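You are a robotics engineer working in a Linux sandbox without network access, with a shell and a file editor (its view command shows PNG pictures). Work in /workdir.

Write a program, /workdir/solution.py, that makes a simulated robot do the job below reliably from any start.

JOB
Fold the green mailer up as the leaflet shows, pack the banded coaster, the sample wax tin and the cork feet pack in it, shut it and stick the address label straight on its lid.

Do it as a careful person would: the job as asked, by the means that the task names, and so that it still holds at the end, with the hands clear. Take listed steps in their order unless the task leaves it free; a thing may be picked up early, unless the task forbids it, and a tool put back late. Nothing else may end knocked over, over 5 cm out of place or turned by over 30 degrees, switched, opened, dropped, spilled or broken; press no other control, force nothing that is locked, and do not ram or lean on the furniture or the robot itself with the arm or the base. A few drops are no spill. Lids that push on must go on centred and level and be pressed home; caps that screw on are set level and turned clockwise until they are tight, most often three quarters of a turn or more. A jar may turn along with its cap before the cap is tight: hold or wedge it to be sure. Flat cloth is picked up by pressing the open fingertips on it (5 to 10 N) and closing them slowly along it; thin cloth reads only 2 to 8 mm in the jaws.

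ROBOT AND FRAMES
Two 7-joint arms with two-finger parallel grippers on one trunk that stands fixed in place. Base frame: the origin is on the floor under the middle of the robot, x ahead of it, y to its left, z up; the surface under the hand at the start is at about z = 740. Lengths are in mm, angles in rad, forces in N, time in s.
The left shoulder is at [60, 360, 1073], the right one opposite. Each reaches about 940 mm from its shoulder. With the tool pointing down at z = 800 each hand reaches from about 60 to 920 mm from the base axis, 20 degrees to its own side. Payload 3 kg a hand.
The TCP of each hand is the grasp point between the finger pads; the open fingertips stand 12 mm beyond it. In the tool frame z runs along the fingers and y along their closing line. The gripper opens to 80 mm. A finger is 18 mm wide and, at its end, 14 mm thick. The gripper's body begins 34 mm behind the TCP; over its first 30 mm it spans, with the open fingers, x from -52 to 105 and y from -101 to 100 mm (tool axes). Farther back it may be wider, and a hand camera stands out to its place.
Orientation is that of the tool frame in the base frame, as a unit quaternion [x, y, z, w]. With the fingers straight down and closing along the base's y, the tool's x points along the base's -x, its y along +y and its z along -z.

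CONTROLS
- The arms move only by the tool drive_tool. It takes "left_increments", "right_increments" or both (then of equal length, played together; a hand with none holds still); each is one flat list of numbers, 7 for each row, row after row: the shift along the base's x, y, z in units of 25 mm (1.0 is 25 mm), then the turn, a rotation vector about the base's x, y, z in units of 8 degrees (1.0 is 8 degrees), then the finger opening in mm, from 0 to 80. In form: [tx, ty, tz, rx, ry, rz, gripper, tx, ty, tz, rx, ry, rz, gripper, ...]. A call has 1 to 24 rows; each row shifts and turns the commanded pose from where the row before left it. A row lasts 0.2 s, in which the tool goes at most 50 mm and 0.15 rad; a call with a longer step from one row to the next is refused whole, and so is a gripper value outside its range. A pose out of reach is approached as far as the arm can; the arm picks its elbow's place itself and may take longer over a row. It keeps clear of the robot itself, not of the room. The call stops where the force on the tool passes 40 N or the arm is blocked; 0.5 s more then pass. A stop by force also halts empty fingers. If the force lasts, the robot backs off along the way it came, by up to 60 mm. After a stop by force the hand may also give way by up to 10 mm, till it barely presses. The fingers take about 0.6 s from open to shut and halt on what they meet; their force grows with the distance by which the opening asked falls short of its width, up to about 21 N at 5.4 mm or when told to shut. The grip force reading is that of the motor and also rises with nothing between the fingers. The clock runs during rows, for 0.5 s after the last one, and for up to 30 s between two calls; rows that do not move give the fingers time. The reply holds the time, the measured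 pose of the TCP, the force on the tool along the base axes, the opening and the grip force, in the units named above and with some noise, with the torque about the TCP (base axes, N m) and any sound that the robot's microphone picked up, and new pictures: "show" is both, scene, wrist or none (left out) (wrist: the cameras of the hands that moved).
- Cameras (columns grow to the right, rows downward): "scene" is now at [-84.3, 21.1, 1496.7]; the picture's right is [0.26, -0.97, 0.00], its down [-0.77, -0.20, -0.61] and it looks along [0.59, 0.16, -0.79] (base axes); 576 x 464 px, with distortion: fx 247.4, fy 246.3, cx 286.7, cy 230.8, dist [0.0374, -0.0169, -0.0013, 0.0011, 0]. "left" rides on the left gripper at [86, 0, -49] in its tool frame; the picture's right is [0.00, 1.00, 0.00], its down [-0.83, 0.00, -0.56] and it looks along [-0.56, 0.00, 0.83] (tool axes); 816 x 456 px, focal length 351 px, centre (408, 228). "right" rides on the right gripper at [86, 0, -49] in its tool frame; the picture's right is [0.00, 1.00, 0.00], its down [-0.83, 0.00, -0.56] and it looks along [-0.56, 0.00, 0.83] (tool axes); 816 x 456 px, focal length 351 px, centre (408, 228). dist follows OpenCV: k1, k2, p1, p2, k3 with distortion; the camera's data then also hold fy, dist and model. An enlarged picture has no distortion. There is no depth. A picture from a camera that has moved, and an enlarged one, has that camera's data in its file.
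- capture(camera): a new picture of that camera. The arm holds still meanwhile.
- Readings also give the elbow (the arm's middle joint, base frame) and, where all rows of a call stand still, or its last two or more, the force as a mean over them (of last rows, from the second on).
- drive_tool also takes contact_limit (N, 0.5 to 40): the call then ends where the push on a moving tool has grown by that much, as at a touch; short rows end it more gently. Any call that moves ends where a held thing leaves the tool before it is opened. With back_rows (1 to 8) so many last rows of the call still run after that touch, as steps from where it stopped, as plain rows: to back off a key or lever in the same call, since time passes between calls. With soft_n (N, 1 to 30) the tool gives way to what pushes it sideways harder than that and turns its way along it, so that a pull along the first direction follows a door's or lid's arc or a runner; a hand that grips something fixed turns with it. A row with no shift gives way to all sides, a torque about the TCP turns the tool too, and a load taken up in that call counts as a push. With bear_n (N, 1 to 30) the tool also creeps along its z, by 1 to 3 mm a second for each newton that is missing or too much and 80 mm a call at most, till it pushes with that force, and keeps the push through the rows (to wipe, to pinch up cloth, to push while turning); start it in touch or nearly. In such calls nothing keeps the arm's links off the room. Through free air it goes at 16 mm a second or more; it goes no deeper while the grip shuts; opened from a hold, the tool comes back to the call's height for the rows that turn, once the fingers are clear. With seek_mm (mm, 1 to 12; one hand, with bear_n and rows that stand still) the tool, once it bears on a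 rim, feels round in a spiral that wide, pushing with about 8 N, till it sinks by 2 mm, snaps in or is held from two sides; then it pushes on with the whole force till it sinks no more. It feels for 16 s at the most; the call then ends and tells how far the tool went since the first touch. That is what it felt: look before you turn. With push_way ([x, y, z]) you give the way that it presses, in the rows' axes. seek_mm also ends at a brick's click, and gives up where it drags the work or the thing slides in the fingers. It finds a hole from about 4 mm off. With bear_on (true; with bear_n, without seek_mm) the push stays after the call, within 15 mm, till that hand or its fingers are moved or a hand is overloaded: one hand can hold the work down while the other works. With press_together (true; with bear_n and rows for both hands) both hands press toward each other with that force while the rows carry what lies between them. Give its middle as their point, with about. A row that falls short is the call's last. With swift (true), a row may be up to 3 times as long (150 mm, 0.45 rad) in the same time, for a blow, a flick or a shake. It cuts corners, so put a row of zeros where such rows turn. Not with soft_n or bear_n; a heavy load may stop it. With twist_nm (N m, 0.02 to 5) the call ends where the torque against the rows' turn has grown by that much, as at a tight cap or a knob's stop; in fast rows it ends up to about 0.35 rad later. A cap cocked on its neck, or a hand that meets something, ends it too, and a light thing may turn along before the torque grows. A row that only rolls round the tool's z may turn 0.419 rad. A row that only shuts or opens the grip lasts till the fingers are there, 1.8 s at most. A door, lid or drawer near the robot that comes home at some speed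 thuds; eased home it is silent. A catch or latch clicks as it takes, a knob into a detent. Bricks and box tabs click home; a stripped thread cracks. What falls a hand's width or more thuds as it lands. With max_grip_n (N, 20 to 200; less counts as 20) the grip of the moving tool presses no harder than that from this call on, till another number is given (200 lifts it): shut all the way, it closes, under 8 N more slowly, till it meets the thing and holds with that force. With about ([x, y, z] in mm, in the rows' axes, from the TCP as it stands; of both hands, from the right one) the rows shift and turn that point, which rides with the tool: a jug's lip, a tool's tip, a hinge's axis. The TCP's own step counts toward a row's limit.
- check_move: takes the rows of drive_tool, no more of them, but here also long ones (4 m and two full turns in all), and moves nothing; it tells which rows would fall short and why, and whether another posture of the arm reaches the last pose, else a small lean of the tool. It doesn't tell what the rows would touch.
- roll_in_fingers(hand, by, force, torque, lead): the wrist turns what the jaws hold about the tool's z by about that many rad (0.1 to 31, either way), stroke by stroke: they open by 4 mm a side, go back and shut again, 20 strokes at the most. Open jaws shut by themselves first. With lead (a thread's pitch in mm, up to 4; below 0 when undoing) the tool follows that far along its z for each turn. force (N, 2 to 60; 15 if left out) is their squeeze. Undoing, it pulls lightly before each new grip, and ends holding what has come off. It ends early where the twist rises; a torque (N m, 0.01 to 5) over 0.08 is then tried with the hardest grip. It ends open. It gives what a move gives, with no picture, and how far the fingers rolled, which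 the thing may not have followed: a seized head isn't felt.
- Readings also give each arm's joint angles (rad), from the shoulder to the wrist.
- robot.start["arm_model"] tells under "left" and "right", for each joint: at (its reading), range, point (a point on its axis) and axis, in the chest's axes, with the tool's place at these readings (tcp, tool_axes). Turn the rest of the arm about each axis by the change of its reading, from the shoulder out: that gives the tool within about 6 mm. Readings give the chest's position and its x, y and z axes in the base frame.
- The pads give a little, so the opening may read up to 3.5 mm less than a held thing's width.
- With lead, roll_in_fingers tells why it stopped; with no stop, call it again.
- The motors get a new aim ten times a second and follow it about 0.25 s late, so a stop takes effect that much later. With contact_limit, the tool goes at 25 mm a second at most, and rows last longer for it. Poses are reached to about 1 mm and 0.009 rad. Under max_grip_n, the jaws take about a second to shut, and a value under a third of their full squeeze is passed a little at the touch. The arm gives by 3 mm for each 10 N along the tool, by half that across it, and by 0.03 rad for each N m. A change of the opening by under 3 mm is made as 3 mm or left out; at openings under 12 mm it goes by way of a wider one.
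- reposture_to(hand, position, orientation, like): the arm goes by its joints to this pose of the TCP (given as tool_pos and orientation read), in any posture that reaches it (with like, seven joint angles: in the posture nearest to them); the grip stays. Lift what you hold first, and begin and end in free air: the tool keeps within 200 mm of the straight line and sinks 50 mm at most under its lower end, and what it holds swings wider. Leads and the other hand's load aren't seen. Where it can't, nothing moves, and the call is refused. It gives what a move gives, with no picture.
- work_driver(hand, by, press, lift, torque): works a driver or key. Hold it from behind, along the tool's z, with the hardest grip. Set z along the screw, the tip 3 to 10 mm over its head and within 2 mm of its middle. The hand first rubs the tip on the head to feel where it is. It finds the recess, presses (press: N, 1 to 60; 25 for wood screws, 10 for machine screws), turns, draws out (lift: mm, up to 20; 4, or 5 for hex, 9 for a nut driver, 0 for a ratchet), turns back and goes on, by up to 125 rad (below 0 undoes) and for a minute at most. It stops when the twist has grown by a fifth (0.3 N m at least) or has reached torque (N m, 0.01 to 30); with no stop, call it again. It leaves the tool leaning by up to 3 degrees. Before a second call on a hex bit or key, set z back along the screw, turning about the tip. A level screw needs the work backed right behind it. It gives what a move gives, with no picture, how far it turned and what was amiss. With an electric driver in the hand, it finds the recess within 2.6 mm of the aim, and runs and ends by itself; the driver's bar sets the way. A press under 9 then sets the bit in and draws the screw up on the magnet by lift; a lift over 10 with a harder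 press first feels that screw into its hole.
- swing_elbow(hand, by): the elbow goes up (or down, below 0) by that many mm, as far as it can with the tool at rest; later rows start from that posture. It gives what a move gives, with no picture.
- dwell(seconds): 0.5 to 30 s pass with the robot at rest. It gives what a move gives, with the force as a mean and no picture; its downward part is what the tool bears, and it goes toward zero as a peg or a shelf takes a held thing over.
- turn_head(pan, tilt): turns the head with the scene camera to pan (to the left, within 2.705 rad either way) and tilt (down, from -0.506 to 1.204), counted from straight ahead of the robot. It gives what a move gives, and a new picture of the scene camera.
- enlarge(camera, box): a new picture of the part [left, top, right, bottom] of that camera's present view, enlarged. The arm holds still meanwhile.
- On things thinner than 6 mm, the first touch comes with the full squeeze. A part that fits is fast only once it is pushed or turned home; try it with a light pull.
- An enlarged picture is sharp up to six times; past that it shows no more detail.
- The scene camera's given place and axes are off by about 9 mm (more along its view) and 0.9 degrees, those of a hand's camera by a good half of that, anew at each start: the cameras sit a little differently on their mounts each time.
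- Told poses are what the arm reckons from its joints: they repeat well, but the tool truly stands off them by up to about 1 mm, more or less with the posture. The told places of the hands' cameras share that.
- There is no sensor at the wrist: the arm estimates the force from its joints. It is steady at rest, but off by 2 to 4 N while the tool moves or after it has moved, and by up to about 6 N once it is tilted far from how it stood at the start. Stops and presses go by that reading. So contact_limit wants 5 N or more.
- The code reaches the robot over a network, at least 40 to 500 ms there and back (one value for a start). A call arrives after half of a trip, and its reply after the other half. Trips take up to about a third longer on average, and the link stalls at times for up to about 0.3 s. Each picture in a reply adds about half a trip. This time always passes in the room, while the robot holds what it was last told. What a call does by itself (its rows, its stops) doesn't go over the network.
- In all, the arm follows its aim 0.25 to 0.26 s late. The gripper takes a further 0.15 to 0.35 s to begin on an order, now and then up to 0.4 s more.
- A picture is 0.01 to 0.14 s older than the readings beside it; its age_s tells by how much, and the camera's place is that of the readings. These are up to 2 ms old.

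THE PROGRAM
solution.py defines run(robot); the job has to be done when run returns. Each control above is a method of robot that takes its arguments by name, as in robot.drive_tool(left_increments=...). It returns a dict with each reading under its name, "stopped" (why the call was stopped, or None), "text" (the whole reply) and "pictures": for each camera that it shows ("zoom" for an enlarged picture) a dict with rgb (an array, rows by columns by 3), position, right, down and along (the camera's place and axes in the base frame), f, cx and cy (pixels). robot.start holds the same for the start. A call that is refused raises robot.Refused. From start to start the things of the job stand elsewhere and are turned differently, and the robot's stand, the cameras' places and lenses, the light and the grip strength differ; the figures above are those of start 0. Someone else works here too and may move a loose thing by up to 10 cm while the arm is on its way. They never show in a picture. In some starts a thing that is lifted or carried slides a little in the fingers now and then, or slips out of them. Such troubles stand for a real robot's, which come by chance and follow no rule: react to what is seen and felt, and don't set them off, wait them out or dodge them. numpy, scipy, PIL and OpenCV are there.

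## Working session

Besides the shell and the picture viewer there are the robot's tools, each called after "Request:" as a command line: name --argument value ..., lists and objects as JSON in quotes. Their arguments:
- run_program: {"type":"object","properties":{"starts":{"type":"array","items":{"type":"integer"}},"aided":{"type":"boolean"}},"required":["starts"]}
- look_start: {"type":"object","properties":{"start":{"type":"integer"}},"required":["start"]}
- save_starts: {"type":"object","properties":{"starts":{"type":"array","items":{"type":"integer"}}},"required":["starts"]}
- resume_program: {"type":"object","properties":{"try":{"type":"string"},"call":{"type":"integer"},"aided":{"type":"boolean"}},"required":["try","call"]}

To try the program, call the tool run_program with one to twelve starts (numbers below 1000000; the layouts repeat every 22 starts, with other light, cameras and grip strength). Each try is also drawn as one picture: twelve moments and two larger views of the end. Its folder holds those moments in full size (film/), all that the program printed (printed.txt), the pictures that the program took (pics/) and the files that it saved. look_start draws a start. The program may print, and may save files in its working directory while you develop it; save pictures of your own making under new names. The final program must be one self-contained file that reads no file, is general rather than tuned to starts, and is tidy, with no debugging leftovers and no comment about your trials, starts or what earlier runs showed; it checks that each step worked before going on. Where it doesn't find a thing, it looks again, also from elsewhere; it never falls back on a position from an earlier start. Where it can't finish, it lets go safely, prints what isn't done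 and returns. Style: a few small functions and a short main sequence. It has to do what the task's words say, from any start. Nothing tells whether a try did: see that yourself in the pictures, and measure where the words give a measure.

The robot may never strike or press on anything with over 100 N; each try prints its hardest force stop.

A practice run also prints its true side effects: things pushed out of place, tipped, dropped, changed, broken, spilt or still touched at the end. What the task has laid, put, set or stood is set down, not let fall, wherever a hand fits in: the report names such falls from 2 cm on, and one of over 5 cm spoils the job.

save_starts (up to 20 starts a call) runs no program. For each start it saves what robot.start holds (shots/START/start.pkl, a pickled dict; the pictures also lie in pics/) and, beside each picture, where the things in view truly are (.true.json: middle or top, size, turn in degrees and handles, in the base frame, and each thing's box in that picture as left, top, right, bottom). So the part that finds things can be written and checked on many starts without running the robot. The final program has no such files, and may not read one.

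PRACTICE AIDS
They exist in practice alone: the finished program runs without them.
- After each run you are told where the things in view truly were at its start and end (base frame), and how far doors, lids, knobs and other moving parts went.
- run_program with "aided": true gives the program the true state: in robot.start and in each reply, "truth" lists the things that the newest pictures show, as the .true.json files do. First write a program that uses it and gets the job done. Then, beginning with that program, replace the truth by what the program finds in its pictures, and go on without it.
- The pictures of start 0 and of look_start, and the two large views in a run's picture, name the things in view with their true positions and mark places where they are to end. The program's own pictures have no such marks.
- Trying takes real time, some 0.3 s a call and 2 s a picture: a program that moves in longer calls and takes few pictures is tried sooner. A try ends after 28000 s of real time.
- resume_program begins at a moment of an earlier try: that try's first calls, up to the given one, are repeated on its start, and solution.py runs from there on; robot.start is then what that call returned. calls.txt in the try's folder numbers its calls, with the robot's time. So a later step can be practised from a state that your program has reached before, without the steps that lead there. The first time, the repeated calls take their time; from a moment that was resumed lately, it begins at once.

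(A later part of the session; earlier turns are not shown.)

```bash
cd /workdir; cat src/c_steps.py
```

```text
# ---------------------------------------------------------------- front and back wall

BACK_CREASE = vec(0, 63.8, 1.45)
LID_CREASE = vec(0, 63.8, 69.35)


def edge_pose(box, tilt, push, dip=87, height=0.8, opening=70):
    """The near fingertip against the blank's front edge, with the base tilted about its back crease."""
    edge = BACK_CREASE - (194 - push) * along(tilt) + (45, 0, height)
    return box.tip(edge + opening / 2 * along(dip - 90), along(dip), OUT, opening)


def wall_pose(box, tilt, dip, slide=0, height=0, opening=0):
    """The grip on the front wall, with the base tilted about its back crease."""
    crease = BACK_CREASE - 127.6 * along(tilt) + (45, slide, height)
    return box.pose(crease - 57 * along(dip), along(dip), OUT, opening)


def roll_poses(box):
    return [edge_pose(box, 0, 0), wall_pose(box, 45, 58), wall_pose(box, 137, 115, -35), wall_pose(box, 0, 121)]


def pin_pose(box, height):
    """The other hand's shut fingers over the lid, leaning out of the way."""
    if box.side == LEFT:
        return box.on(RIGHT).tip((-30, 156, 9 + height), lean(40), (-1, 0, 0), 0)
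    return box.on(LEFT).tip((0, 150, 9 + height), rot(UP, -45) @ along(120), (-1, -1, 0), 0)


def feel_edge(rig, box, pushes, dip, height, give, **options):
    """Push on till the edge springs the finger open; gives how far that took."""
    for push in pushes:
        rig.go(box.side, [edge_pose(box, 0, push, dip, height)], 3, **options)
        if rig.width(box.side) > 70 + give:
            return push
    raise Snag('the front edge was not felt')


def seize_front(rig, box):
    """Lever the front edge off the table, once to set the crease and once to get a finger under it."""
    side = box.side
    rig.enter(-side, [pin_pose(box, 11), pin_pose(box, 0)])
    rig.enter(side, [edge_pose(box, 0, -6, height=20)] + roll_poses(box))
    rig.together({-side: [pin_pose(box, 0)], side: [edge_pose(box, 0, -6)]}, 4)
    rig.press(-side, 27, STILL * 3, bear_on=True)
    rig.press(side, 6, STILL * 3)
    push = first = feel_edge(rig, box, np.arange(1, 12, 1.2), 87, 0.8, 0.75, bear_n=6, push_way=list(DOWN)) + 1
    for tilt in (1.5, 5, 11, 18, 26, 34):
        rig.go(side, [edge_pose(box, tilt, push)], 8)
        if rig.width(side) < 70.12:
            break
        push += np.clip((71.1 - rig.width(side)) * 2, -0.5, 1.5)
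    rig.go(side, [edge_pose(box, tilt - 4, push - 6), edge_pose(box, tilt - 6, -25)], 11)
    rig.aim[side] = rig.pose(side)
    rig.go(side, [edge_pose(box, 0, -16, 72, 25)], 20)
    rig.go(side, [edge_pose(box, 0, -14, 72, 4)], 8)
    push = feel_edge(rig, box, first + np.arange(-1, 12, 1.5), 72, 4, 0.5)
    arc = (5, 0.5, 72), (12, 1.5, 70), (20, 3, 64), (28, 5, 58), (36, 8, 56), (42, 12, 56)
    rig.go(side, [edge_pose(box, tilt, push + more, dip, 4) for tilt, more, dip in arc], 8)
    rig.go(side, [edge_pose(box, 42, push + 12, 56, 4, 40), wall_pose(box, 47, 58, opening=40)], 5)
    grip_card(rig, side)


def grip_card(rig, side):
    rig.go(side, [fingers(0)])
    if not 1.2 < rig.width(side) < 4.5:
        raise Snag('the %s hand has missed the card' % HAND[side])


def roll_over(rig, box):
    """Swing the base over the back wall and back again, then overbend the front wall."""
    side, slide = box.side, -35
    rig.go(side, [wall_pose(box, 60, 66, 2), wall_pose(box, 75, 80, 2)], 11)
    position = pin_pose(box, 60)[0] + box.on(-side).axes @ (40, 12, 0)
    rig.go(-side, [(position, None, None), (position + box.on(-side).axes @ (70, 0, 120), None, None)])
    rig.park(-side)
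    rig.go(side, [wall_pose(box, 78, 97, slide, 1)], 11)
    rig.press(side, 10)
    over = (90, 101), (102, 106), (114, 111), (126, 115)
    rig.press(side, 10, [wall_pose(box, tilt, dip, slide) for tilt, dip in over], 6)
    for _ in range(3):
        position, tool = rig.aim[side] = rig.pose(side)
        crease = box.local(position + 57 * tool[:, 2])
        tilt = 180 - np.degrees(np.arcsin(min(1, (crease[2] - 1) / 127.6)))
        slide = crease[1] - 63.8 + 127.6 * cos(tilt)
        if tilt > 134:
            break
        rig.press(side, 10, [wall_pose(box, 137, 115, slide)] + STILL * 3, 6)
    rig.press(side, 10, STILL * 20)
    rig.aim[side] = rig.pose(side)
    back = ((122, 112, slide, 3), (105, 100, slide, 6), (90, 85, slide / 2, 8), (75, 78, 0, 6),
            (55, 80, 0, 3), (35, 85, 0, 2), (15, 90, 0, 0), (0, 90, 0, -1))
    rig.go(side, [wall_pose(box, *point) for point in back], 11)
    rig.go(side, [wall_pose(box, 0, 121, 0, -1)] + STILL * 20, 8)
    rig.go(side, [wall_pose(box, 0, 100), wall_pose(box, 0, 72), fingers(56)] + STILL, 15)
    rig.go(side, [box.pose((45, -63.8, 0) - 150 * along(72), along(72), OUT)], 15)


def raise_walls(rig, eyes):
    box = eyes.box.on(RIGHT if rig.cost(RIGHT, roll_poses(eyes.box)) < 8 else LEFT)
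    seize_front(rig, box)
    roll_over(rig, box)
    rig.park(box.side)
    eyes.locate(front=67, back=64)


# ---------------------------------------------------------------- side walls

def hold_pose(box, angle, opening=0, height=0, u=64):
    """The grip on the front wall, which stands at this angle."""
    return box.pose((u, -63.8, 1.45) - (50 + height) * along(angle), along(angle), OUT, opening)


def hold_front(rig, box, angle, u=64):
    way = [hold_pose(box, angle, 50, height, u) for height in (90, 0)]
    rig.enter(box.side, way)
    rig.go(box.side, way[1:], 20)
    grip_card(rig, box.side)


def free_front(rig, box, angle, u=64):
    rig.go(box.side, [fingers(opening) for opening in (7, 12, 18, 26, 36)])
    rig.go(box.side, [hold_pose(box, angle, 36, 90, u)], 20)


def ear_pose(box, end, wall, angle, reach, outward, backward, turn, height=0):
    """The shut fingers behind an ear of the back (end 1) or front (end -1) wall."""
    up, inward = vec(0, end * cos(wall), sin(wall)), vec(0, -end * sin(wall), cos(wall))
    ear = vec(cos(angle), 0, 0) + inward * sin(angle)
    behind = vec(sin(angle), 0, 0) - inward * cos(angle)
    z = -unit(vec(np.tan(np.radians(outward)), np.tan(np.radians(backward)), 1))
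    point = (99.8, end * 63.8, 1.45) + (39 - 3 * end) * up + reach * ear + (14.5 + end / 2) * behind
    return box.tip(point - height * z, z, (cos(turn), -sin(turn), 0), 0)


def crease_ear(rig, side, way, back):
    rig.go(side, way, 12)
    rig.wait(4)
    rig.go(side, back, 20)


def crease_ears(rig, box):
    """Overbend both ears of this side, so that they stay about square."""
    def front(angle, reach=45, height=0):
        return ear_pose(box, -1, 88, angle, reach, 20, 0, 30, height)

    def back(angle, reach=44, outward=20, backward=-10, turn=70, wall=72, height=0):
        return ear_pose(box, 1, wall, angle, reach, outward, backward, turn, height)

    side, behind = box.side, back(-25, 52, 27, -15, 0, 66)
    fore = [front(-12, 38)] + [front(angle) for angle in (15, 40, 65, 90, 115, 135, 149)]
    around = [box.pose((195, 10, 130), lean(27), OUT, 0)]
    around += [(behind[0] + box.axes @ shift, *behind[1:]) for shift in ((42, 0, 50), (38, 0, 0), (20, 0, 0))]
    aft = [back(0, 52, 27, -15, 0), back(30, 52, 27, -15, 10), back(60, 50, 22, -12, 35), back(90, 48, 20, -10, 55),
           back(120, turn=60), back(145), back(160), back(174)]
    rig.enter(side, [front(-12, 38, 100)] + fore + around + aft)
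    crease_ear(rig, side, fore, [front(120), front(90), front(65), front(65, height=70)])
    rig.go(side, around[:3])
    crease_ear(rig, side, around[3:] + aft, [back(150), back(130, 42), back(115, 42, height=25), back(100, height=80)])


def inner_pose(box, u, z, outward, opening):
    """The inner fingertip at (u, z); it keeps to the front of a flap that points at the leaflet."""
    shy = np.interp(u, (130, 210), (0, 27)) * np.interp(box.yaw, (-75, -65), (0, box.side == RIGHT))
    point = vec(u, -5 - shy, z) + (opening / 2 + 7) * lean(outward - 90)
    return box.tip(point, lean(outward), FRONT, opening)


def flap_pose(box, angle, outward, under=14, into=1.5):
    """The shut fingers under the free edge of the side flap, which is raised by this angle."""
    flap = lean(-90 - angle)
    edge = (103.2, 0, 1.45) + 139 * flap + 1.45 * lean(-angle)
    point = edge + under * (lean(outward) if angle + outward < 90 else -flap) + (7 - into) * lean(outward - 90)
    return inner_pose(box, point[0], point[2], outward, 0)


def roll_poses_side(box):
    """The inner finger leads the inner wall over the ears and down."""
    arc = (25, 20, 40), (50, 20, 70), (75, 20, 70), (95, 15, 66), (115, 8, 58), (130, 0, 52)
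    return [inner_pose(box, 100 - 48 * sin(angle) + 5 * cos(angle), 72 + 48 * cos(angle) + 5 * sin(angle), *hand)
            for angle, *hand in arc]


def straddle_pose(box, opening, z, outward=0):
    """The fingers on both faces of the double wall."""
    return box.tip((104.7 - max(opening, 9.5) / 2, 0, z), lean(outward), FRONT, opening)


def tip_up(rig, box, angle, pivot, front):
    rig.go(-box.side, [hold_pose(box.tipped(angle * k / 3, pivot).on(-box.side), front) for k in (1, 2, 3)], 10)
    return box.tipped(angle, pivot)


def lift_flap(rig, box, tilt, pivot, front):
    """Get under the flap of the tipped box and raise it while the holder sets the box down."""
    side, tipped = box.side, box.tipped(tilt, pivot)
    stages = [(box.tipped(tilt * share, pivot), angle, outward + tilt * share) for share, angle, outward in
              ((1, 0, 12), (1, 12, 15), (0.75, 28, 15), (0.4, 46, 15), (0, 65, 15), (0, 76, 15), (0, 84, 15), (0, 91, 15))]
    poses = [flap_pose(frame, angle, outward, 16, 3) for frame, angle, outward in stages]
    beside = [flap_pose(tipped, 0, tilt + 8, -70, -10), flap_pose(tipped, 0, tilt + 8, 24, -12)]
    rig.enter(side, beside + poses + roll_poses_side(box))
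    rig.go(side, beside[1:], 20)
    for (frame, _, _), pose in zip(stages, poses):
        rig.together({side: [pose], -side: [hold_pose(frame.on(-side), front)]}, 8)


def roll_wall(rig, box):
    side = box.side
    rig.go(side, roll_poses_side(box), 10)
    rig.go(side, [straddle_pose(box, opening, max(29, opening - 4)) for opening in range(48, 19, -4)], 5)


def lock_wall(rig, box):
    """Pinch the double wall, rock it till its tabs find their slots, and press it home."""
    side = box.side
    rig.go(side, [straddle_pose(box, 14, 29, -3), straddle_pose(box, 7.5, 29, 2), straddle_pose(box, 7.5, 29, 8)],
           5, turn=0.04)
    rig.go(side, [straddle_pose(box, 7.5, 29, outward) for outward in (-6, 8, 0)], turn=0.06)
    rig.press(side, 29, STILL * 14)
    rig.press(side, 29, [fingers(14)] + STILL * 10)
    rig.go(side, [fingers(26)] + STILL + [box.tip((99, 0, 110), DOWN, FRONT, 26)], 15)


def ear_grip_pose(box, wall, opening=0, away=0):
    """The grip on the back ear, with the back wall at this angle."""
    point = (99.8, 63.8, 1.45) - 46 * along(180 - wall) - 44 * along(90 - wall)
    return box.pose(point - away * along(165 - wall), along(165 - wall), FRONT, opening)


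def span_pose(box, shift=0, height=0, tilt=16, opening=80):
    """Open fingers on the top edges of both ears of this side."""
    point = (106, 22 + shift, 59.5 + height) - (opening / 2 + 14) * along(-tilt)
    return box.tip(point, along(90 - tilt), OUT, opening)


def stand_walls(rig, eyes, side):
    """Bring front and back wall upright by their ears, and leave the other hand holding them so."""
    box = eyes.box.on(side)
    way = [ear_grip_pose(box, wall) for wall in (62, 72, 82, 91)]
    rig.enter(side, [ear_grip_pose(box, 62, 30, 70)] + way)
    rig.go(side, [ear_grip_pose(box, 62, 30)], 15)
    grip_card(rig, side)
    rig.press(side, 6, way[1:], 8)
    rig.press(side, 22, bear_on=True)
    box = eyes.locate(back=90).on(side)
    other = box.on(-side)
    rig.enter(-side, [span_pose(other, -30, 70), span_pose(other)])
    rig.go(-side, [span_pose(other, -30, 22)], 10)
    rig.go(-side, [span_pose(other, -12, 20), span_pose(other, -2, 12), span_pose(other, 0, 3)], 6)
    rig.press(-side, 22)
    rig.press(-side, 22, [span_pose(other, 0, 3, 7, 75)] + STILL * 4, 2, bear_on=True)
    rig.go(side, [fingers(22)] + STILL + [ear_grip_pose(box, 91, 22, 50), box.tip((170, -20, 170), lean(8), FRONT, 0)], 20)


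def prepare_side(rig, eyes, side, flap):
    """Crease the ears of this side, and its flap too if asked, while the other hand tips the box."""
    hold_front(rig, eyes.box.on(-side), 78)
    box = eyes.locate(front=78).on(side)
    crease_ears(rig, tip_up(rig, box, 22, -104.7 if flap else -172, 88))
    if flap:
        lift_flap(rig, box, 22, -104.7, 88)
        rig.wait(3)
        rig.go(side, [inner_pose(box, u, z, 15, 0) for u, z in ((135, 120), (180, 105), (215, 160))], 20)
    else:
        rig.rise(side)
        rig.go(-side, [hold_pose(box.on(-side), 88)], 10)
    rig.go(-side, [hold_pose(box.on(-side), 78)], 10)
    free_front(rig, box.on(-side), 78)
    rig.park(side)
    rig.park(-side)
    eyes.locate(side, front=67, front_ear=87, back_ear=87, outer=44 * flap)


def first_wall(rig, eyes, side):
    stand_walls(rig, eyes, side)
    box = eyes.locate(front=88, back=92).on(side)
    beside = [inner_pose(box, 242, 150, 8, 0), inner_pose(box, 238, 74, 8, 0)]
    way = [flap_pose(box, angle, min(15, angle / 4.5)) for angle in (40, 50, 65, 75, 82, 90)]
    rig.enter(side, beside + way + roll_poses_side(box), TABLE + 180)
    rig.go(side, beside[1:], 20)
    rig.go(side, way, 10)
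    rig.press(-side, 5, bear_on=True)
    box = eyes.locate(side, outer=90).on(side)
    roll_wall(rig, box)
    rig.aim[-side] = rig.pose(-side)
    rig.go(-side, [span_pose(box.on(-side), -6, 15), span_pose(box.on(-side), -20, 70)], 8)
    lock_wall(rig, box)
    rig.park(side)
    eyes.locate(side, front=87, back=88, front_ear=90, back_ear=90, top=90, inner=90)


def second_wall(rig, eyes, side):
    hold_front(rig, eyes.box.on(-side), 87)
    box = eyes.locate().on(side)
    tip_up(rig, box, 26, -104.7, 87)
    lift_flap(rig, box, 26, -104.7, 87)
    box = eyes.locate(side, outer=90).on(side)
    roll_wall(rig, box)
    lock_wall(rig, box)
    free_front(rig, box.on(-side), 87)
    rig.park(side)
    rig.park(-side)
    eyes.locate(side, front=89, back=90, front_ear=90, back_ear=90, top=90, inner=90)


# ---------------------------------------------------------------- packing

def pick_pose(rig, place, height, opening):
    """The way to take a thing from above, closing along its yaw, that suits the left arm best."""
    options = []
    for pitch in (0, 12, 24):
        for camera in (-1, 1):
            tool = place.turn @ axes(DOWN, vec(0, camera, 0)) @ rot(FRONT, pitch)
            pose = place.at((0, 0, height)), tool, opening
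            options.append((rig.cost(LEFT, [raised(pose, 200), pose]) + 0.2 * pitch + (tool[0, 0] > 0), pitch, pose))
        cost, pitch, pose = min(options, key=lambda option: option[0])
        if cost < 7 + 0.2 * pitch:
            break
    return pose, pitch


def pick(rig, eyes, name, height, width):
    """Take a thing with the left hand; gives the tool's axes in the thing's frame."""
    place = eyes.find(name)
    pose, _ = pick_pose(rig, place, height, min(80, width + 36))
    rig.enter(LEFT, [raised(pose, 70), pose])
    rig.go(LEFT, [pose], 20)
    rig.go(LEFT, [fingers(0)])
    if not width - 5 < rig.width(LEFT) < width + 3:
        raise Snag('the %s is not in the fingers' % name)
    rig.go(LEFT, [raised(pose, 25, 0)], 10)
    rig.go(LEFT, [raised(pose, 180, 0)], 25)
    return place.turn.T @ pose[1]


def pack_coaster(rig, eyes):
    """Stand it on the floor, leaning, and let it down on one finger."""
    grip = pick(rig, eyes, 'coaster', 91, 12)
    box, foot = eyes.box, vec(52, 0, 2.9)
    pitch = np.degrees(np.arcsin(grip[2, 0]))

    def held(angle, height=0):
        point = foot + 87 * lean(180 - (90 - angle)) + 6 * lean(180 + angle) + (0, 0, height)
        position, tool, _ = box.pose(point, lean(angle - 90), FRONT)
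        return position, tool @ rot(FRONT, -pitch), 0

    def propped(angle, outward, depth):
        z = lean(-outward)
        return box.tip(foot + 95 * lean(90 + angle) + depth * z + 40 * lean(-90 - outward), z, FRONT, 80)

    lower = [propped(42, 18, 16), propped(36, 10, 16), propped(30, 4, 16), propped(24, 0, 15), propped(18, 0, 7)]
    away = lower[-1][0] - 10 * box.axes[:, 0], *lower[-1][1:]
    rig.enter(LEFT, [held(80, 180), held(66)] + lower, CLEAR + 60)
    rig.go(LEFT, [held(70, 40), held(66, 8)], 15)
    rig.go(LEFT, [held(66)], 4)
    rig.go(LEFT, [fingers(opening) for opening in (18, 26, 34, 42, 50, 58, 66, 74, 80)])
    rig.go(LEFT, lower + [away], 3)
    rig.go(LEFT, [raised(away, 150)], 20)


def pack_flat(rig, eyes, name, width, spot, outward):
    grip = pick(rig, eyes, name, 17, width)
    z = lean(outward)
    position, tool, _ = eyes.box.pose(spot + vec(0, 0, 2 + width / 2 * sin(abs(outward))) - 17 * z, z, FRONT)
    pose = position, tool @ rot(FRONT, -np.degrees(np.arcsin(grip[2, 0]))), 0
    rig.enter(LEFT, [raised(pose, 20), pose])
    rig.go(LEFT, [pose], 8)
    rig.go(LEFT, [fingers(width + 10)] + STILL + [raised(pose, 150, width + 10)], 20)


# ---------------------------------------------------------------- the lid

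def wing_pose(box, angle, reach, opening, away=0):
    """From the side: the front fingertip behind the lid's wing, which is folded by this angle."""
    point = vec(92.2 + reach * cos(angle) + 1.5 * sin(angle) + 4.5, 63.8 - reach * sin(angle) + 1.5 * cos(angle), 125)
    point[1] += opening / 2 + 14 * np.clip((105 - angle) / 30, 0, 1)
    return box.tip(point - away * lean(60), lean(60), (1, 0, -1), opening)


def crease_wing(rig, box):
    """Sweep the wing round against the lid and pinch it there, so that it stays square."""
    sweep = [wing_pose(box, *point) for point in
             ((-27, 46, 20), (0, 40, 20), (25, 40, 20), (50, 40, 40), (75, 38, 60), (100, 36, 70), (120, 34, 70))]
    pinch = [wing_pose(box, angle, -21 / cos(angle), 3 - 21 * sin(angle) / cos(angle)) for angle in (130, 140, 150)]
    rig.enter(box.side, sweep)
    rig.go(box.side, sweep[1:], 10)
    rig.go(box.side, pinch[:2] + [raised(pinch[2], 0, 9.5)] + STILL * 3, 6)
    rig.wait(4)
    rig.go(box.side, [sweep[-1], wing_pose(box, 90, 36, 70), wing_pose(box, 90, 36, 70, 60)], 15)


def tuck_pose(box, lid, tuck, opening=0, away=0):
    """The grip on the tuck flap; lid is the lid's angle over the shut box."""
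    point = LID_CREASE + (58, 0, 0) - 124.4 * along(lid) - (35 + away) * along(lid - tuck)
    return box.pose(point, along(lid - tuck), OUT, opening)


def crease_tuck(rig, box):
    bend = [tuck_pose(box, 90 + 2.5 * k, 17.5 * k) for k in range(1, 7)]
    rig.enter(box.side, [tuck_pose(box, 90, 0, 40, 100), tuck_pose(box, 90, 0, 40)] + bend)
    rig.go(box.side, [tuck_pose(box, 90, 0, 40)], 20)
    grip_card(rig, box.side)
    rig.go(box.side, bend, 12)
    rig.wait(2)
    rig.go(box.side, [tuck_pose(box, 98, 75), tuck_pose(box, 90, 55), fingers(50)] + STILL
           + [tuck_pose(box, 90, 55, 50, 90)], 20)


def vee_pose(box, lid, tuck, dip, depth, slack=0):
    """The crease between lid and tuck flap wedged this deep between the fingertips."""
    rear, fore = dip - lid, lid - tuck + 180 - dip
    back, front = (depth * sin(rear) + 1.45) / cos(rear) + slack, (depth * sin(fore) + 1.45) / cos(fore)
    point = LID_CREASE - 124.4 * along(lid) + depth * along(dip) + (back - front) / 2 * along(dip - 90)
    return box.tip(point, along(dip), OUT, min(80, back + front))


def shut_lid(rig, box):
    """Keep the tuck flap folded under while the lid swings down, then push the lid home."""
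    def over(shift, height, dip):
        return box.tip(LID_CREASE + (0, shift, 124.4 + height) + 37 * along(dip - 90), along(dip), OUT, 60)

    def push(lid, dip, opening):
        point = LID_CREASE - 90 * along(lid) + 1.5 * along(lid - 90) - opening / 2 * along(dip - 90)
        return box.tip(point, along(dip), OUT, opening)

    side = box.side
    near = [over(-40, 55, 90), over(-42, 20, 90), over(-45, 0, 98)]
    swing = [vee_pose(box, 90, 104, 110, 20, 6), vee_pose(box, 88, 114, 113, 27)]
    swing += [vee_pose(box, lid, 123, lid + 25, 31) for lid in np.linspace(86, 21, 8)]
    rig.enter(side, near + swing)
    rig.go(side, near, 12)
    rig.go(side, swing, 8)
    rig.go(side, [push(21, 62, swing[-1][2]), push(19, 76, 50), push(17, 90, 60)], 5)
    rig.go(side, [push(1, 90, 60)], 4)
    rig.press(side, 12)
    rig.go(side, [push(30, 90, 60)], 6)


def crease_lid(rig, eyes, side, tuck):
    """Crease this side's wing, and the tuck flap too if asked, while the other hand holds the box."""
    hold_front(rig, eyes.box.on(-side), 90, 75)
    box = eyes.locate()
    if not tuck:
        x, y = box.origin[:2]
        box = Frame.flat(max(x, 405), min(max(y + 65, 70), eyes.find('coaster').origin[1] - 175), -93)
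        rig.go(-side, [hold_pose(box.on(-side), 90, u=75)], 15)
        eyes.box = box
        box = eyes.locate()
    box = box.on(side)
    crease_wing(rig, box)
    if tuck:
        crease_tuck(rig, box)
    rig.park(side)
    if tuck:
        x, y = box.origin[:2]
        box = eyes.box = Frame.flat(max(x, 470), max(y - 110, 20), -88)
        rig.go(-side, [hold_pose(box.on(-side), 90, u=75)], 15)
    rig.go(-side, [fingers(36)] + STILL)
    rig.go(-side, [box.on(-side).tip((75, v, z), DOWN, OUT) for v, z in ((-64, 73), (-124, 78))], 20)
    rig.park(-side)
    eyes.locate(side, wing=93, tuck=56 * tuck)


# ---------------------------------------------------------------- the label

def pinch_pose(frame, point, dip, opening, away=0):
    """From the left front, with the jaws closing on the faces of a sheet that dips along v."""
    skew = rot(along(dip - 90), -30)
    return frame.tip(point - away * skew @ along(dip), skew @ along(dip), skew @ OUT, opening)


def take_label(rig, eyes):
    label = eyes.find('label')

    def pinch(opening, away=0, height=0):
        return pinch_pose(label, vec(0, -45 + min(8, height / 6), 80 + height), 38, opening, away)

    rig.enter(LEFT, [pinch(36, 40), pinch(36)])
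    rig.go(LEFT, [pinch(36)], 10)
    rig.go(LEFT, [fingers(0)] + STILL)
    rig.go(LEFT, [pinch(0, 0, 15), pinch(0, 0, 50)], 6)
    rig.go(LEFT, [pinch(0, 0, 150)], 15)


def lay_label(rig, box):
    """Touch the far end down at the back of the lid, lay the rest toward the front and let go."""
    def held(slope, height=0, opening=0, back=0):
        chord = 102 - max(0, 46 - slope) ** 2 / 400
        return pinch_pose(box, (20, 57 - back, 69 + height) - chord * along(slope), 52, opening)

    def finger(height):
        return box.tip((35, 40, 69 + height), (-0.6, -0.3, -1), OUT, 0)

    rig.enter(LEFT, [held(59, 10), held(12)])
    rig.go(LEFT, [held(slope) for slope in (59, 54, 46, 36, 26, 18, 13)], 5)
    rig.enter(RIGHT, [finger(10)])
    rig.press(RIGHT, 6, bear_on=True)
    rig.go(LEFT, [held(13, 0, 6), held(13, 5, 16)] + STILL + [held(13, 5, 16, 35)], 3)
    rig.park(LEFT)
    rig.park(RIGHT)


def smooth_label(rig, box):
    def dab(v, height):
        return box.tip((20, v, 68 + height), DOWN, FRONT, 24)

    rig.enter(RIGHT, [dab(48, 10), dab(-48, 10)])
    for v in np.linspace(48, -48, 7):
        rig.aim[RIGHT] = rig.pose(RIGHT)
        rig.go(RIGHT, [raised(rig.aim[RIGHT] + (24,), 8), dab(v, 8), dab(v, 2)], 10)
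        rig.press(RIGHT, 8)
    rig.park(RIGHT)


def pack(rig, eyes):
    pack_coaster(rig, eyes)
    pack_flat(rig, eyes, 'tin', 44, (25, 0, 15), -6)
    pack_flat(rig, eyes, 'cork', 36, (-58, 0, 7), 12)
    rig.park(LEFT)
    eyes.locate()


def shut(rig, eyes):
    shut_lid(rig, eyes.box.on(RIGHT))
    rig.park(RIGHT)
    eyes.locate(lid=91, tuck=89)


def label(rig, eyes):
    take_label(rig, eyes)
    lay_label(rig, eyes.box)
    smooth_label(rig, eyes.locate())


STEPS = [(raise_walls,), (prepare_side, LEFT, False), (prepare_side, RIGHT, True), (first_wall, RIGHT),
         (second_wall, LEFT), (pack,), (crease_lid, LEFT, False), (crease_lid, RIGHT, True), (shut,), (label,)]


def run(robot):
    rig = Rig(robot)
    rig.park(LEFT)
    rig.park(RIGHT)
    eyes = Eyes(rig)
    for step, *details in STEPS:
        step(rig, eyes, *details)
```

```bash
cd /workdir; cat src/truth_eyes.py src/hook.py src/w.py src/t.py mk.sh log.sh mock.sh; ls dev; cat dev/geo.py dev/data.py
```

```text
class Eyes:
    def __init__(self, rig):
        self.rig = rig; self.box = None; self.locate()
    def locate(self, side=RIGHT, **angles):
        DEV.shots(self, side, angles)
        b = DEV.true_box(self.box)
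        if b is not None and not (DEV.mock and self.box): self.box = b
        return self.box
    def find(self, name):
        DEV.snap('scene')
        t = DEV.things[dict(coaster='coaster stand', tin='sample wax tin', cork='cork feet pack', label='address label')[name]]
        yaw = dict(coaster=t['yaw'], tin=-90, cork=(t['yaw'] + 90) % 180 - 180, label=t['yaw'])[name]
        return Frame.flat(*t['centre'][:2], yaw)




import sys, pickle, os
from PIL import Image
np.set_printoptions(precision=1, suppress=True, linewidth=200)
class Dev:
    """stands between the program and the robot: logs, keeps truth and pictures"""
    def __init__(s, robot):
        s.robot = robot; s.Refused = robot.Refused; s.mock = getattr(robot, 'mock', 0) is True; s.calls = 0; s.n = 0; s.things = {}; s.views = []; s.zs = 0; s.box = None
        s.log = open('log.txt', 'w', buffering=1); sys.stdout = s.log
        s.start = robot.start
        if 'time' not in s.start: s.start = dict(robot.dwell(seconds=0.5)); s.calls = 1
        s.start = dict(s.start, arm_model=robot.start.get('arm_model') or ARM_MODEL); s.r = s.start; s.note(s.start)
    def note(s, r):
        s.n += 1
        if 'time' in r: s.r = r
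        for x in r.get('truth') or []: s.things[x['name'].replace('green mailer ', '')] = dict(x, t=s.n)
    def where(s):
        f = sys._getframe(2); out = []
        while f and f.f_code.co_name not in ('run', '_run', 'main'):
            if 'self' not in f.f_locals and 's' not in f.f_locals and f.f_code.co_name not in ('attempt', '<lambda>', 'work'): out.append((f.f_code.co_name, f.f_lineno - f.f_code.co_firstlineno))
            f = f.f_back
        return out
    def __getattr__(s, name):
        def call(**kw):
            w = s.where(); tag = '/'.join(n for n, _ in w[::-1][:2]) + (':%d' % w[::-1][:2][-1][1] if w else '')
            if s.mock: s.robot.tag = tag
            try: r = getattr(s.robot, name)(**kw)
            except s.Refused as e: print('REFUSED', tag, name, str(e)[:120], np.round(kw.get('like', 0), 2).tolist()); raise
            s.calls += 1; s.note(r)
            if name in ('drive_tool', 'reposture_to'):
                extra = [l[:170] for l in r['text'].split('\n') if l and not l.startswith(('time', 'left_', 'right_', 'chest', 'head', 'left joints', 'right joints', 'stops so', 'truth'))]
                if extra: print('#%d NOTE' % s.calls, tag, extra)
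                if not s.mock:
                    k = s.calls; watch = name == 'drive_tool' and (r['stopped'] or any(n in WATCH for n, _ in w))
                    if watch: s.snap('scene')
                    print('%s%d' % ('#' if watch else '~', k), tag, s.line(watch), '\t', r['left_joint angles'], r['right_joint angles'])
                    if watch and (r['stopped'] or any(n in ZOOM or '%s:%d' % (n, l) in ZOOM for n, l in w)): s.zoom(tag)
            return r
        return call
    def line(s, truth=True):
        r = s.r; M = s.box.turn if s.box else np.eye(3); out = ''
        if truth:
            t = s.things.get('green mailer', {})
            out = '| ' + s.angles() + ' | %s %s %s%s' % ([int(x) for x in t.get('centre', [])], t.get('yaw'), t.get('tilt'), '' if t.get('t') == s.n else '?')
        return out + ''.join(' %s %s %s' % (h[0].upper(), (M.T @ r[h + '_contact_force']).round().astype(int), r[h + '_grip_width']) for h in HAND.values())
    def angles(s):
        T = s.things
        for w, k in (('back wall', 'left back ear'), ('back wall', 'right back ear'), ('front wall', 'left front ear'), ('front wall', 'right front ear')):
            e = T.get(k)
            if e and e['t'] == s.n and T.get(w, {}).get('t') != s.n and T['green mailer']['tilt'] < 2:
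                a = vec(*e['axis']); a *= np.sign(a[2]); a = rot(UP, -T['green mailer']['yaw']) @ a; T[w] = dict(now=np.degrees(np.arctan2(a[2], a[1] * (1 if 'back' in w else -1))), t=s.n)
        return ' '.join(''.join(w[0] for w in k.split()).upper() + '=%.0f' % v['now'] for k, v in sorted(T.items()) if 'now' in v and v['t'] == s.n and abs(v['now']) > 1.5)
    def snap(s, cam, box=None):
        r = s.robot.enlarge(camera=cam, box=box) if box else s.robot.capture(camera=cam); s.calls += 1; s.note(r)
        if cam == 'scene' and not box: s.scene = r['pictures'][cam]
        return r['pictures']['zoom' if box else cam]
    def window(s, half):
        p = s.scene; d = vec(*s.things['green mailer']['centre']) + (30, 0, 50) - p['position']; z = d @ p['along']
        x, y = p['cx'] + p['f'] * (d @ p['right']) / z, p['cy'] + p['f'] * (d @ p['down']) / z
        return [int(x - half * 1.24), int(y - half), int(x + half * 1.24), int(y + half)]
    def zoom(s, name):
        im = s.snap('scene', s.window(75))['rgb'].copy(); s.zs += 1; cv2.putText(im, name, (5, 22), 0, 0.6, (255, 255, 0), 2); Image.fromarray(im).save('z%02d.png' % s.zs)
    def shots(s, eyes, side, angles):
        if s.mock: return
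        w = s.where(); k = s.calls; n0 = s.n; pics = {}
        for h in HAND.values():
            if s.r[h + '_tool_pos'][2] < 1000: pics[h] = s.snap(h)
        s.snap('scene'); text = s.line(); pics['zoom'] = s.snap('scene', s.window(80)); s.fresh = n0
        print('@%d' % k, '/'.join(n for n, _ in w[::-1][:2]), text)
        s.views.append(dict(call=k, where=w, side=side, angles=angles, r={a: b for a, b in s.r.items() if a not in ('pictures', 'truth', 'text')}, things={a: b for a, b in s.things.items() if b['t'] > n0},
            pics={a: dict(b, rgb=cv2.imencode('.png', b['rgb'])[1]) for a, b in pics.items()}))
        pickle.dump(s.views, open('views.pkl', 'wb'))
    def true_box(s, prior):
        T = {k: v for k, v in s.things.items() if s.mock or v['t'] > s.fresh}; A = []; B = []; t = T.get('green mailer'); yaw = t['yaw'] if t else None
        if t and t['tilt'] < 3: A.append((0, 0)); B.append(t['centre'][:2])
        for k, a in {'left outer wall': (-103.2, 0), 'right outer wall': (103.2, 0), 'front wall': (0, -63.8), 'back wall': (0, 63.8)}.items():
            if 'pivot' in T.get(k, {}): A.append(a); B.append(T[k]['pivot'][:2])
        if len(A) < 2 and yaw is None or not A: print('NO BOX'); return None
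        A = np.array(A, float); B = np.array(B, float); a = A - A.mean(0); b = B - B.mean(0)
        if len(A) > 1:
            y = np.degrees(np.arctan2((a[:, 0] * b[:, 1] - a[:, 1] * b[:, 0]).sum(), (a * b).sum())); yaw = y if yaw is None else np.clip(y, yaw - 0.5, yaw + 0.5)
        s.box = Frame.flat(*(B.mean(0) - rot(UP, yaw)[:2, :2] @ A.mean(0)), yaw)
        return s.box
_run = run
def run(robot):
    global DEV
    DEV = Dev(robot)
    try: (main if 'main' in globals() else _run)(DEV)
    except Snag as e:
        print('SNAG', e)
        if not DEV.mock: DEV.snap('scene'); print(DEV.line()); DEV.zoom('snag')
WATCH = ZOOM = ()
ARM_MODEL={'left': {'at': [0.02251, -0.51714, -0.01833, 2.57995, -0.01012, 1.07896, 0.01187], 'range': [[-2.86234, 2.86234], [-1.72788, 1.72788], [-2.86234, 2.86234], [0.10472, 3.03687], [-2.86234, 2.86234], [-0.57596, 3.12414], [-3.64774, 2.07694]], 'point': [[60.0, 360.0, 0.0], [60.0, 360.0, 0.0], [-96.2, 363.5, 274.7], [-24.5, 363.4, 315.5], [352.9, 359.9, 206.8], [352.9, 359.9, 206.8], [440.9, 358.9, 99.7]], 'axis': [[0.0, 0.0, -1.0], [0.0225, 0.9997, 0.0], [0.4942, -0.0111, -0.8693], [0.0066, 0.9999, -0.009], [-0.8813, 0.0101, 0.4724], [0.0113, 0.9999, -0.0001], [0.0001, 0.0001, 1.0]], 'slides': [False, False, False, False, False, False, False], 'tcp': [440.9, 358.9, -0.3], 'tool_axes': [[-1.0, -0.0005, 0.0001], [-0.0005, 1.0, -0.0001], [-0.0001, -0.0001, -1.0]]}, 'right': {'at': [0.40823, 0.44733, 0.08133, 1.41564, -0.03665, 1.28002, 0.49236], 'range': [[-2.86234, 2.86234], [-1.72788, 1.72788], [-2.86234, 2.86234], [0.10472, 3.03687], [-2.86234, 2.86234], [-0.57596, 3.12414], [-3.64774, 2.07694]], 'point': [[60.0, -360.0, 0.0], [60.0, -360.0, 0.0], [185.4, -305.7, 284.9], [250.8, -270.1, 249.3], [597.3, -87.8, 218.3], [597.3, -87.8, 218.3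], [674.9, -46.2, 111.3]], 'axis': [[0.0, 0.0, 1.0], [-0.3971, 0.9178, 0.0], [0.397, 0.1717, 0.9016], [-0.4629, 0.8857, 0.0351], [0.8444, 0.4527, -0.2866], [-0.4725, 0.8813, 0.0], [0.0, 0.0, -1.0]], 'slides': [False, False, False, False, False, False, False], 'tcp': [674.9, -46.2, 11.3], 'tool_axes': [[-1.0, 0.0002, 0.0], [0.0002, 1.0, 0.0], [0.0, 0.0, -1.0]]}}
WATCH=('lock_wall','roll_wall','stand_walls','pack_coaster','pack_flat','crease_wing','crease_tuck','shut_lid','lay_label','crease_ear','lift_flap')
def rest(rig,eyes,k):
    for step, *details in STEPS[k:]: step(rig, eyes, *details)
def main(robot):
    rig=Rig(robot)
    rest(rig,Eyes(rig),5)
#!/bin/bash
# usage: mk.sh eyes-file [extra files]   (dev build)
cd /workdir/src; e=$1; shift; cat a_base.py $e c_steps.py hook.py "$@" > /workdir/solution.py
#!/bin/bash
# log.sh [n-th last runs] [width] [pattern]
for d in $(ls -d /workdir/runs/* | tail -${1:-1}); do echo $d; grep -v '^~' $d/log.txt | cut -f1 | grep -E "${3:-.}" | sed -E 's/prepare_side/prep/g; s/raise_walls/rw/g; s/first_wall/w1/g; s/second_wall/w2/g; s/crease_/c_/g' | cut -c1-${2:-200}; done
#!/bin/bash
python3 /workdir/dev/mock.py ${1:-all} $2 | sed -E 's/prepare_side/prep/g; s/raise_walls/rw/g; s/first_wall/w1/g; s/second_wall/w2/g; s/crease_/c_/g' | grep -v '^$'
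arm.py
cal.py
data.py
e1.py
e2.py
e3.py
e4.py
e5.py
e6.py
f1.py
f2.py
f3.py
f4.py
f5.py
g1.py
g2.py
g3.py
geo.py
h1.py
h2.py
i1.py
i2.py
i3.py
i4.py
i5.py
i6.py
i7.py
i8.py
j1.py
j2.py
j3.py
k0.py
k1.py
k2.py
k3.py
k4.py
k5.py
k6.py
k7.py
k8.py
k9.py
kin.py
l2.sh
last.sh
lay.py
lb.py
ld.py
lib0.py
lib1.py
m1.py
m2.py
m3.py
m4.py
m5.py
m6.py
m7.py
mk.sh
mock.py
pk.py
pl.py
plan.py
rect.py
sheet.py
st.py
survey.py
t1.py
t2.py
vs.py
exec(open('/workdir/dev/plan.py').read())
def fill(poly,step=5):
    P=np.array(poly,float); pts=[]
    for a,b in zip(P,np.roll(P,-1,0)):
        n=int(np.linalg.norm(b-a)/3)+1; pts+=[a+(b-a)*k/n for k in range(n)]
    c=P.astype(np.float32)
    pts+=[(x,y) for x in np.arange(P[:,0].min(),P[:,0].max(),step) for y in np.arange(P[:,1].min(),P[:,1].max(),step) if cv2.pointPolygonTest(c,(x,y),False)>0]
    return np.c_[np.array(pts),np.full(len(pts),1.45)]
def rect(u0,u1,v0,v1): return [(u0,v0),(u1,v0),(u1,v1),(u0,v1)]
# name: parent, pivot, axis, outline
PAN={'base':(None,None,None,rect(-103,103,-63.8,63.8)),
 'FW':('base',(0,-63.8),(-1,0),rect(-100.5,100.5,-130.2,-63.8)),'BW':('base',(0,63.8),(1,0),rect(-100.5,100.5,63.8,131.7)),
 'L':('BW',(0,131.7),(1,0),rect(-92.3,92.3,131.7,256.1)),'T':('L',(0,256.1),(1,0),[(-87.5,256),(87.5,256),(87.5,298),(80,312),(66,317.5),(-66,317.5),(-80,312),(-87.5,298)])}
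for s,k in ((1,'R'),(-1,'L')):
    m=lambda P:[(s*u,v) for u,v in P]; ear=[(99.8,67.5),(157,67.5),(159.8,70.5),(159.8,113),(135,126),(99.8,128.5)]
    PAN[k+'FE']=('FW',(s*99.8,0),(0,-s),m([(u,-v) for u,v in ear])); PAN[k+'BE']=('BW',(s*99.8,0),(0,-s),m(ear))
    PAN[k+'OW']=('base',(s*103.2,0),(0,-s),m(rect(103.2,170.2,-65.5,65.5))); PAN[k+'WT']=(k+'OW',(s*170.2,0),(0,-s),m(rect(170.2,177.2,-61.5,61.5)))
    PAN[k+'IW']=(k+'WT',(s*177.2,0),(0,-s),m([(177.2,-61.5),(243.5,-58.5),(243.5,58.5),(177.2,61.5)]))
    PAN[k+'W']=('L',(s*92.2,0),(0,-s),m([(92.2,134),(105,137),(120,146),(135,163),(150,188),(150,229),(92.2,250)]))
PTS={k:fill(p[3]) for k,p in PAN.items()}
def xf(k,A):
    par,piv,ax,_=PAN[k]
    if par is None: return np.eye(3),np.zeros(3)
    R,t=xf(par,A); Q=rot((*ax,0),A.get(k,0)); p=V(*piv,1.45); return R@Q,t+R@(p-Q@p)
def card(A): return {k:PTS[k]@xf(k,A)[0].T+xf(k,A)[1] for k in PAN}
def parts(w):
    B={'f+':(-9,9,w/2,w/2+14,-10,12),'f-':(-9,9,-w/2-14,-w/2,-10,12),'F+':(-10,10,w/2,w/2+24,-36,-10),'F-':(-10,10,-w/2-24,-w/2,-36,-10),
       'body':(-23,23,-101,101,-60,-35),'Body':(-31,31,-101,101,-103,-60),'block':(-53,-30,-17,17,-86,-47),'cam':(30,110,-15,15,-88,-49)}
    return B
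def sdf(P,pose):
    L=(P-pose[0])@pose[1]; out={}
    for k,b in parts(pose[2] or 0).items():
        b=np.array(b,float); d=np.maximum(b[::2]-L,L-b[1::2]); out[k]=np.linalg.norm(np.maximum(d,0),axis=1)+np.minimum(d.max(1),0)
    d=np.c_[np.hypot(L[:,0],L[:,1])-44,np.maximum(L[:,2]+103,-270-L[:,2])]; out['l7']=np.linalg.norm(np.maximum(d,0),axis=1)+np.minimum(d.max(1),0)
    return out
def near(A,pose,lim=8,skip=()):
    """pose in the box frame"""
    out=[]
    for k,P in card(A).items():
        if k in skip: continue
        d=min((v.min()-1.45,n) for n,v in sdf(P,pose).items())
        if d[0]<lim: out.append('%s/%s %.0f'%(k,d[1],d[0]))
    return out
def corners(pose):
    return np.array([pose[0]+pose[1]@V(x,y,z) for b in parts(pose[2] or 0).values() for x in b[:2] for y in b[2:4] for z in b[4:]])
O=Box((0,0),0); O.c=V(0,0,0)
def solid(t,tent=False):
    a,b,c=t['size']; R=rot(UP,t['yaw']); z0,z1=t['foot_top_z']
    g=np.array([(x,y,z) for x in np.linspace(-a/2,a/2,int(a/10)+2) for y in np.linspace(-b/2,b/2,int(b/10)+2) for z in np.linspace(0,z1-z0,int((z1-z0)/10)+2)])
    if tent: g=g[abs(abs(g[:,1])-(b/2)*(1-g[:,2]/c))<6]
    return g@R.T+V(*t['centre'][:2],z0)
def clutter(k):
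    T=LAY[k]; C={}
    if 'mailer leaflet' not in T:
        c=box(k).at(*{0:(257,-10),2:(172,150),3:(257,120),4:(232,180),5:(177,110),6:(157,190),7:(212,60),9:(210,185),10:(192,105),11:(227,210)}[k],0)+V(96,-210,0)
        T['mailer leaflet']=dict(centre=c,size=[420,193,265],yaw=-90,foot_top_z=[740,1005])
    C['leaf']=solid(T['mailer leaflet'],True)
    if 'coaster stand' in T: s=T['coaster stand']; C['coas']=np.r_[solid(s),solid(dict(s,size=[16,96,99],foot_top_z=[740,839]))]
    for n in ('sample wax tin','cork feet pack'):
        if n in T: C[n[:4]]=solid(T[n])
    for n,t in T.items():
        if 'feeder' in n: C['feed']=solid(t)
    if 'address label' in T: C['label']=solid(dict(T['address label'],size=[110,140,75],foot_top_z=[740,816]))
    return C
CL=[clutter(k) for k in range(12)]
def room(h,f,tag=''):
    """f(box)->pose; least distance of the hand and wrist to the clutter, per layout"""
    out=[]
    for k in range(12):
        pose=f(box(k)); q,e=sol(h,pose); K=caps(h,q); best=(999,'')
        for n,P in CL[k].items():
            best=min(best,(min(v.min() for v in sdf(P,pose).values()),n))
            for c in ('fore','bulge','wrist','l6'):
                a,b,r=K[c]; s=np.clip((P-a)@(b-a)/((b-a)@(b-a)),0,1)[:,None]; best=min(best,(np.linalg.norm(P-a-s*(b-a),axis=1).min()-r,n+c[0].upper()))
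        out.append('%d%s%s'%(best[0],best[1] if best[0]<25 else '','!'*int(e>2)))
    print(tag,' '.join(out))
def ori(a,b,psi):
    z=-unit(V(np.tan(np.radians(a)),np.tan(np.radians(b)),1)); return z,V(cos(psi),-sin(psi),0)   # psi 0: camera outward, 90: toward the robot
def shifted(b,du,dv): return Box(b.at(du,dv,0),b.yaw)
import pickle,glob,numpy as np,cv2
SURVEY={}
for f in glob.glob('/workdir/runs/06[56]_start*/survey.pkl'):
    SURVEY[int(f.split('start')[1].split('/')[0])%22]=pickle.load(open(f,'rb'))
SURVEY=dict(sorted(SURVEY.items()))
```

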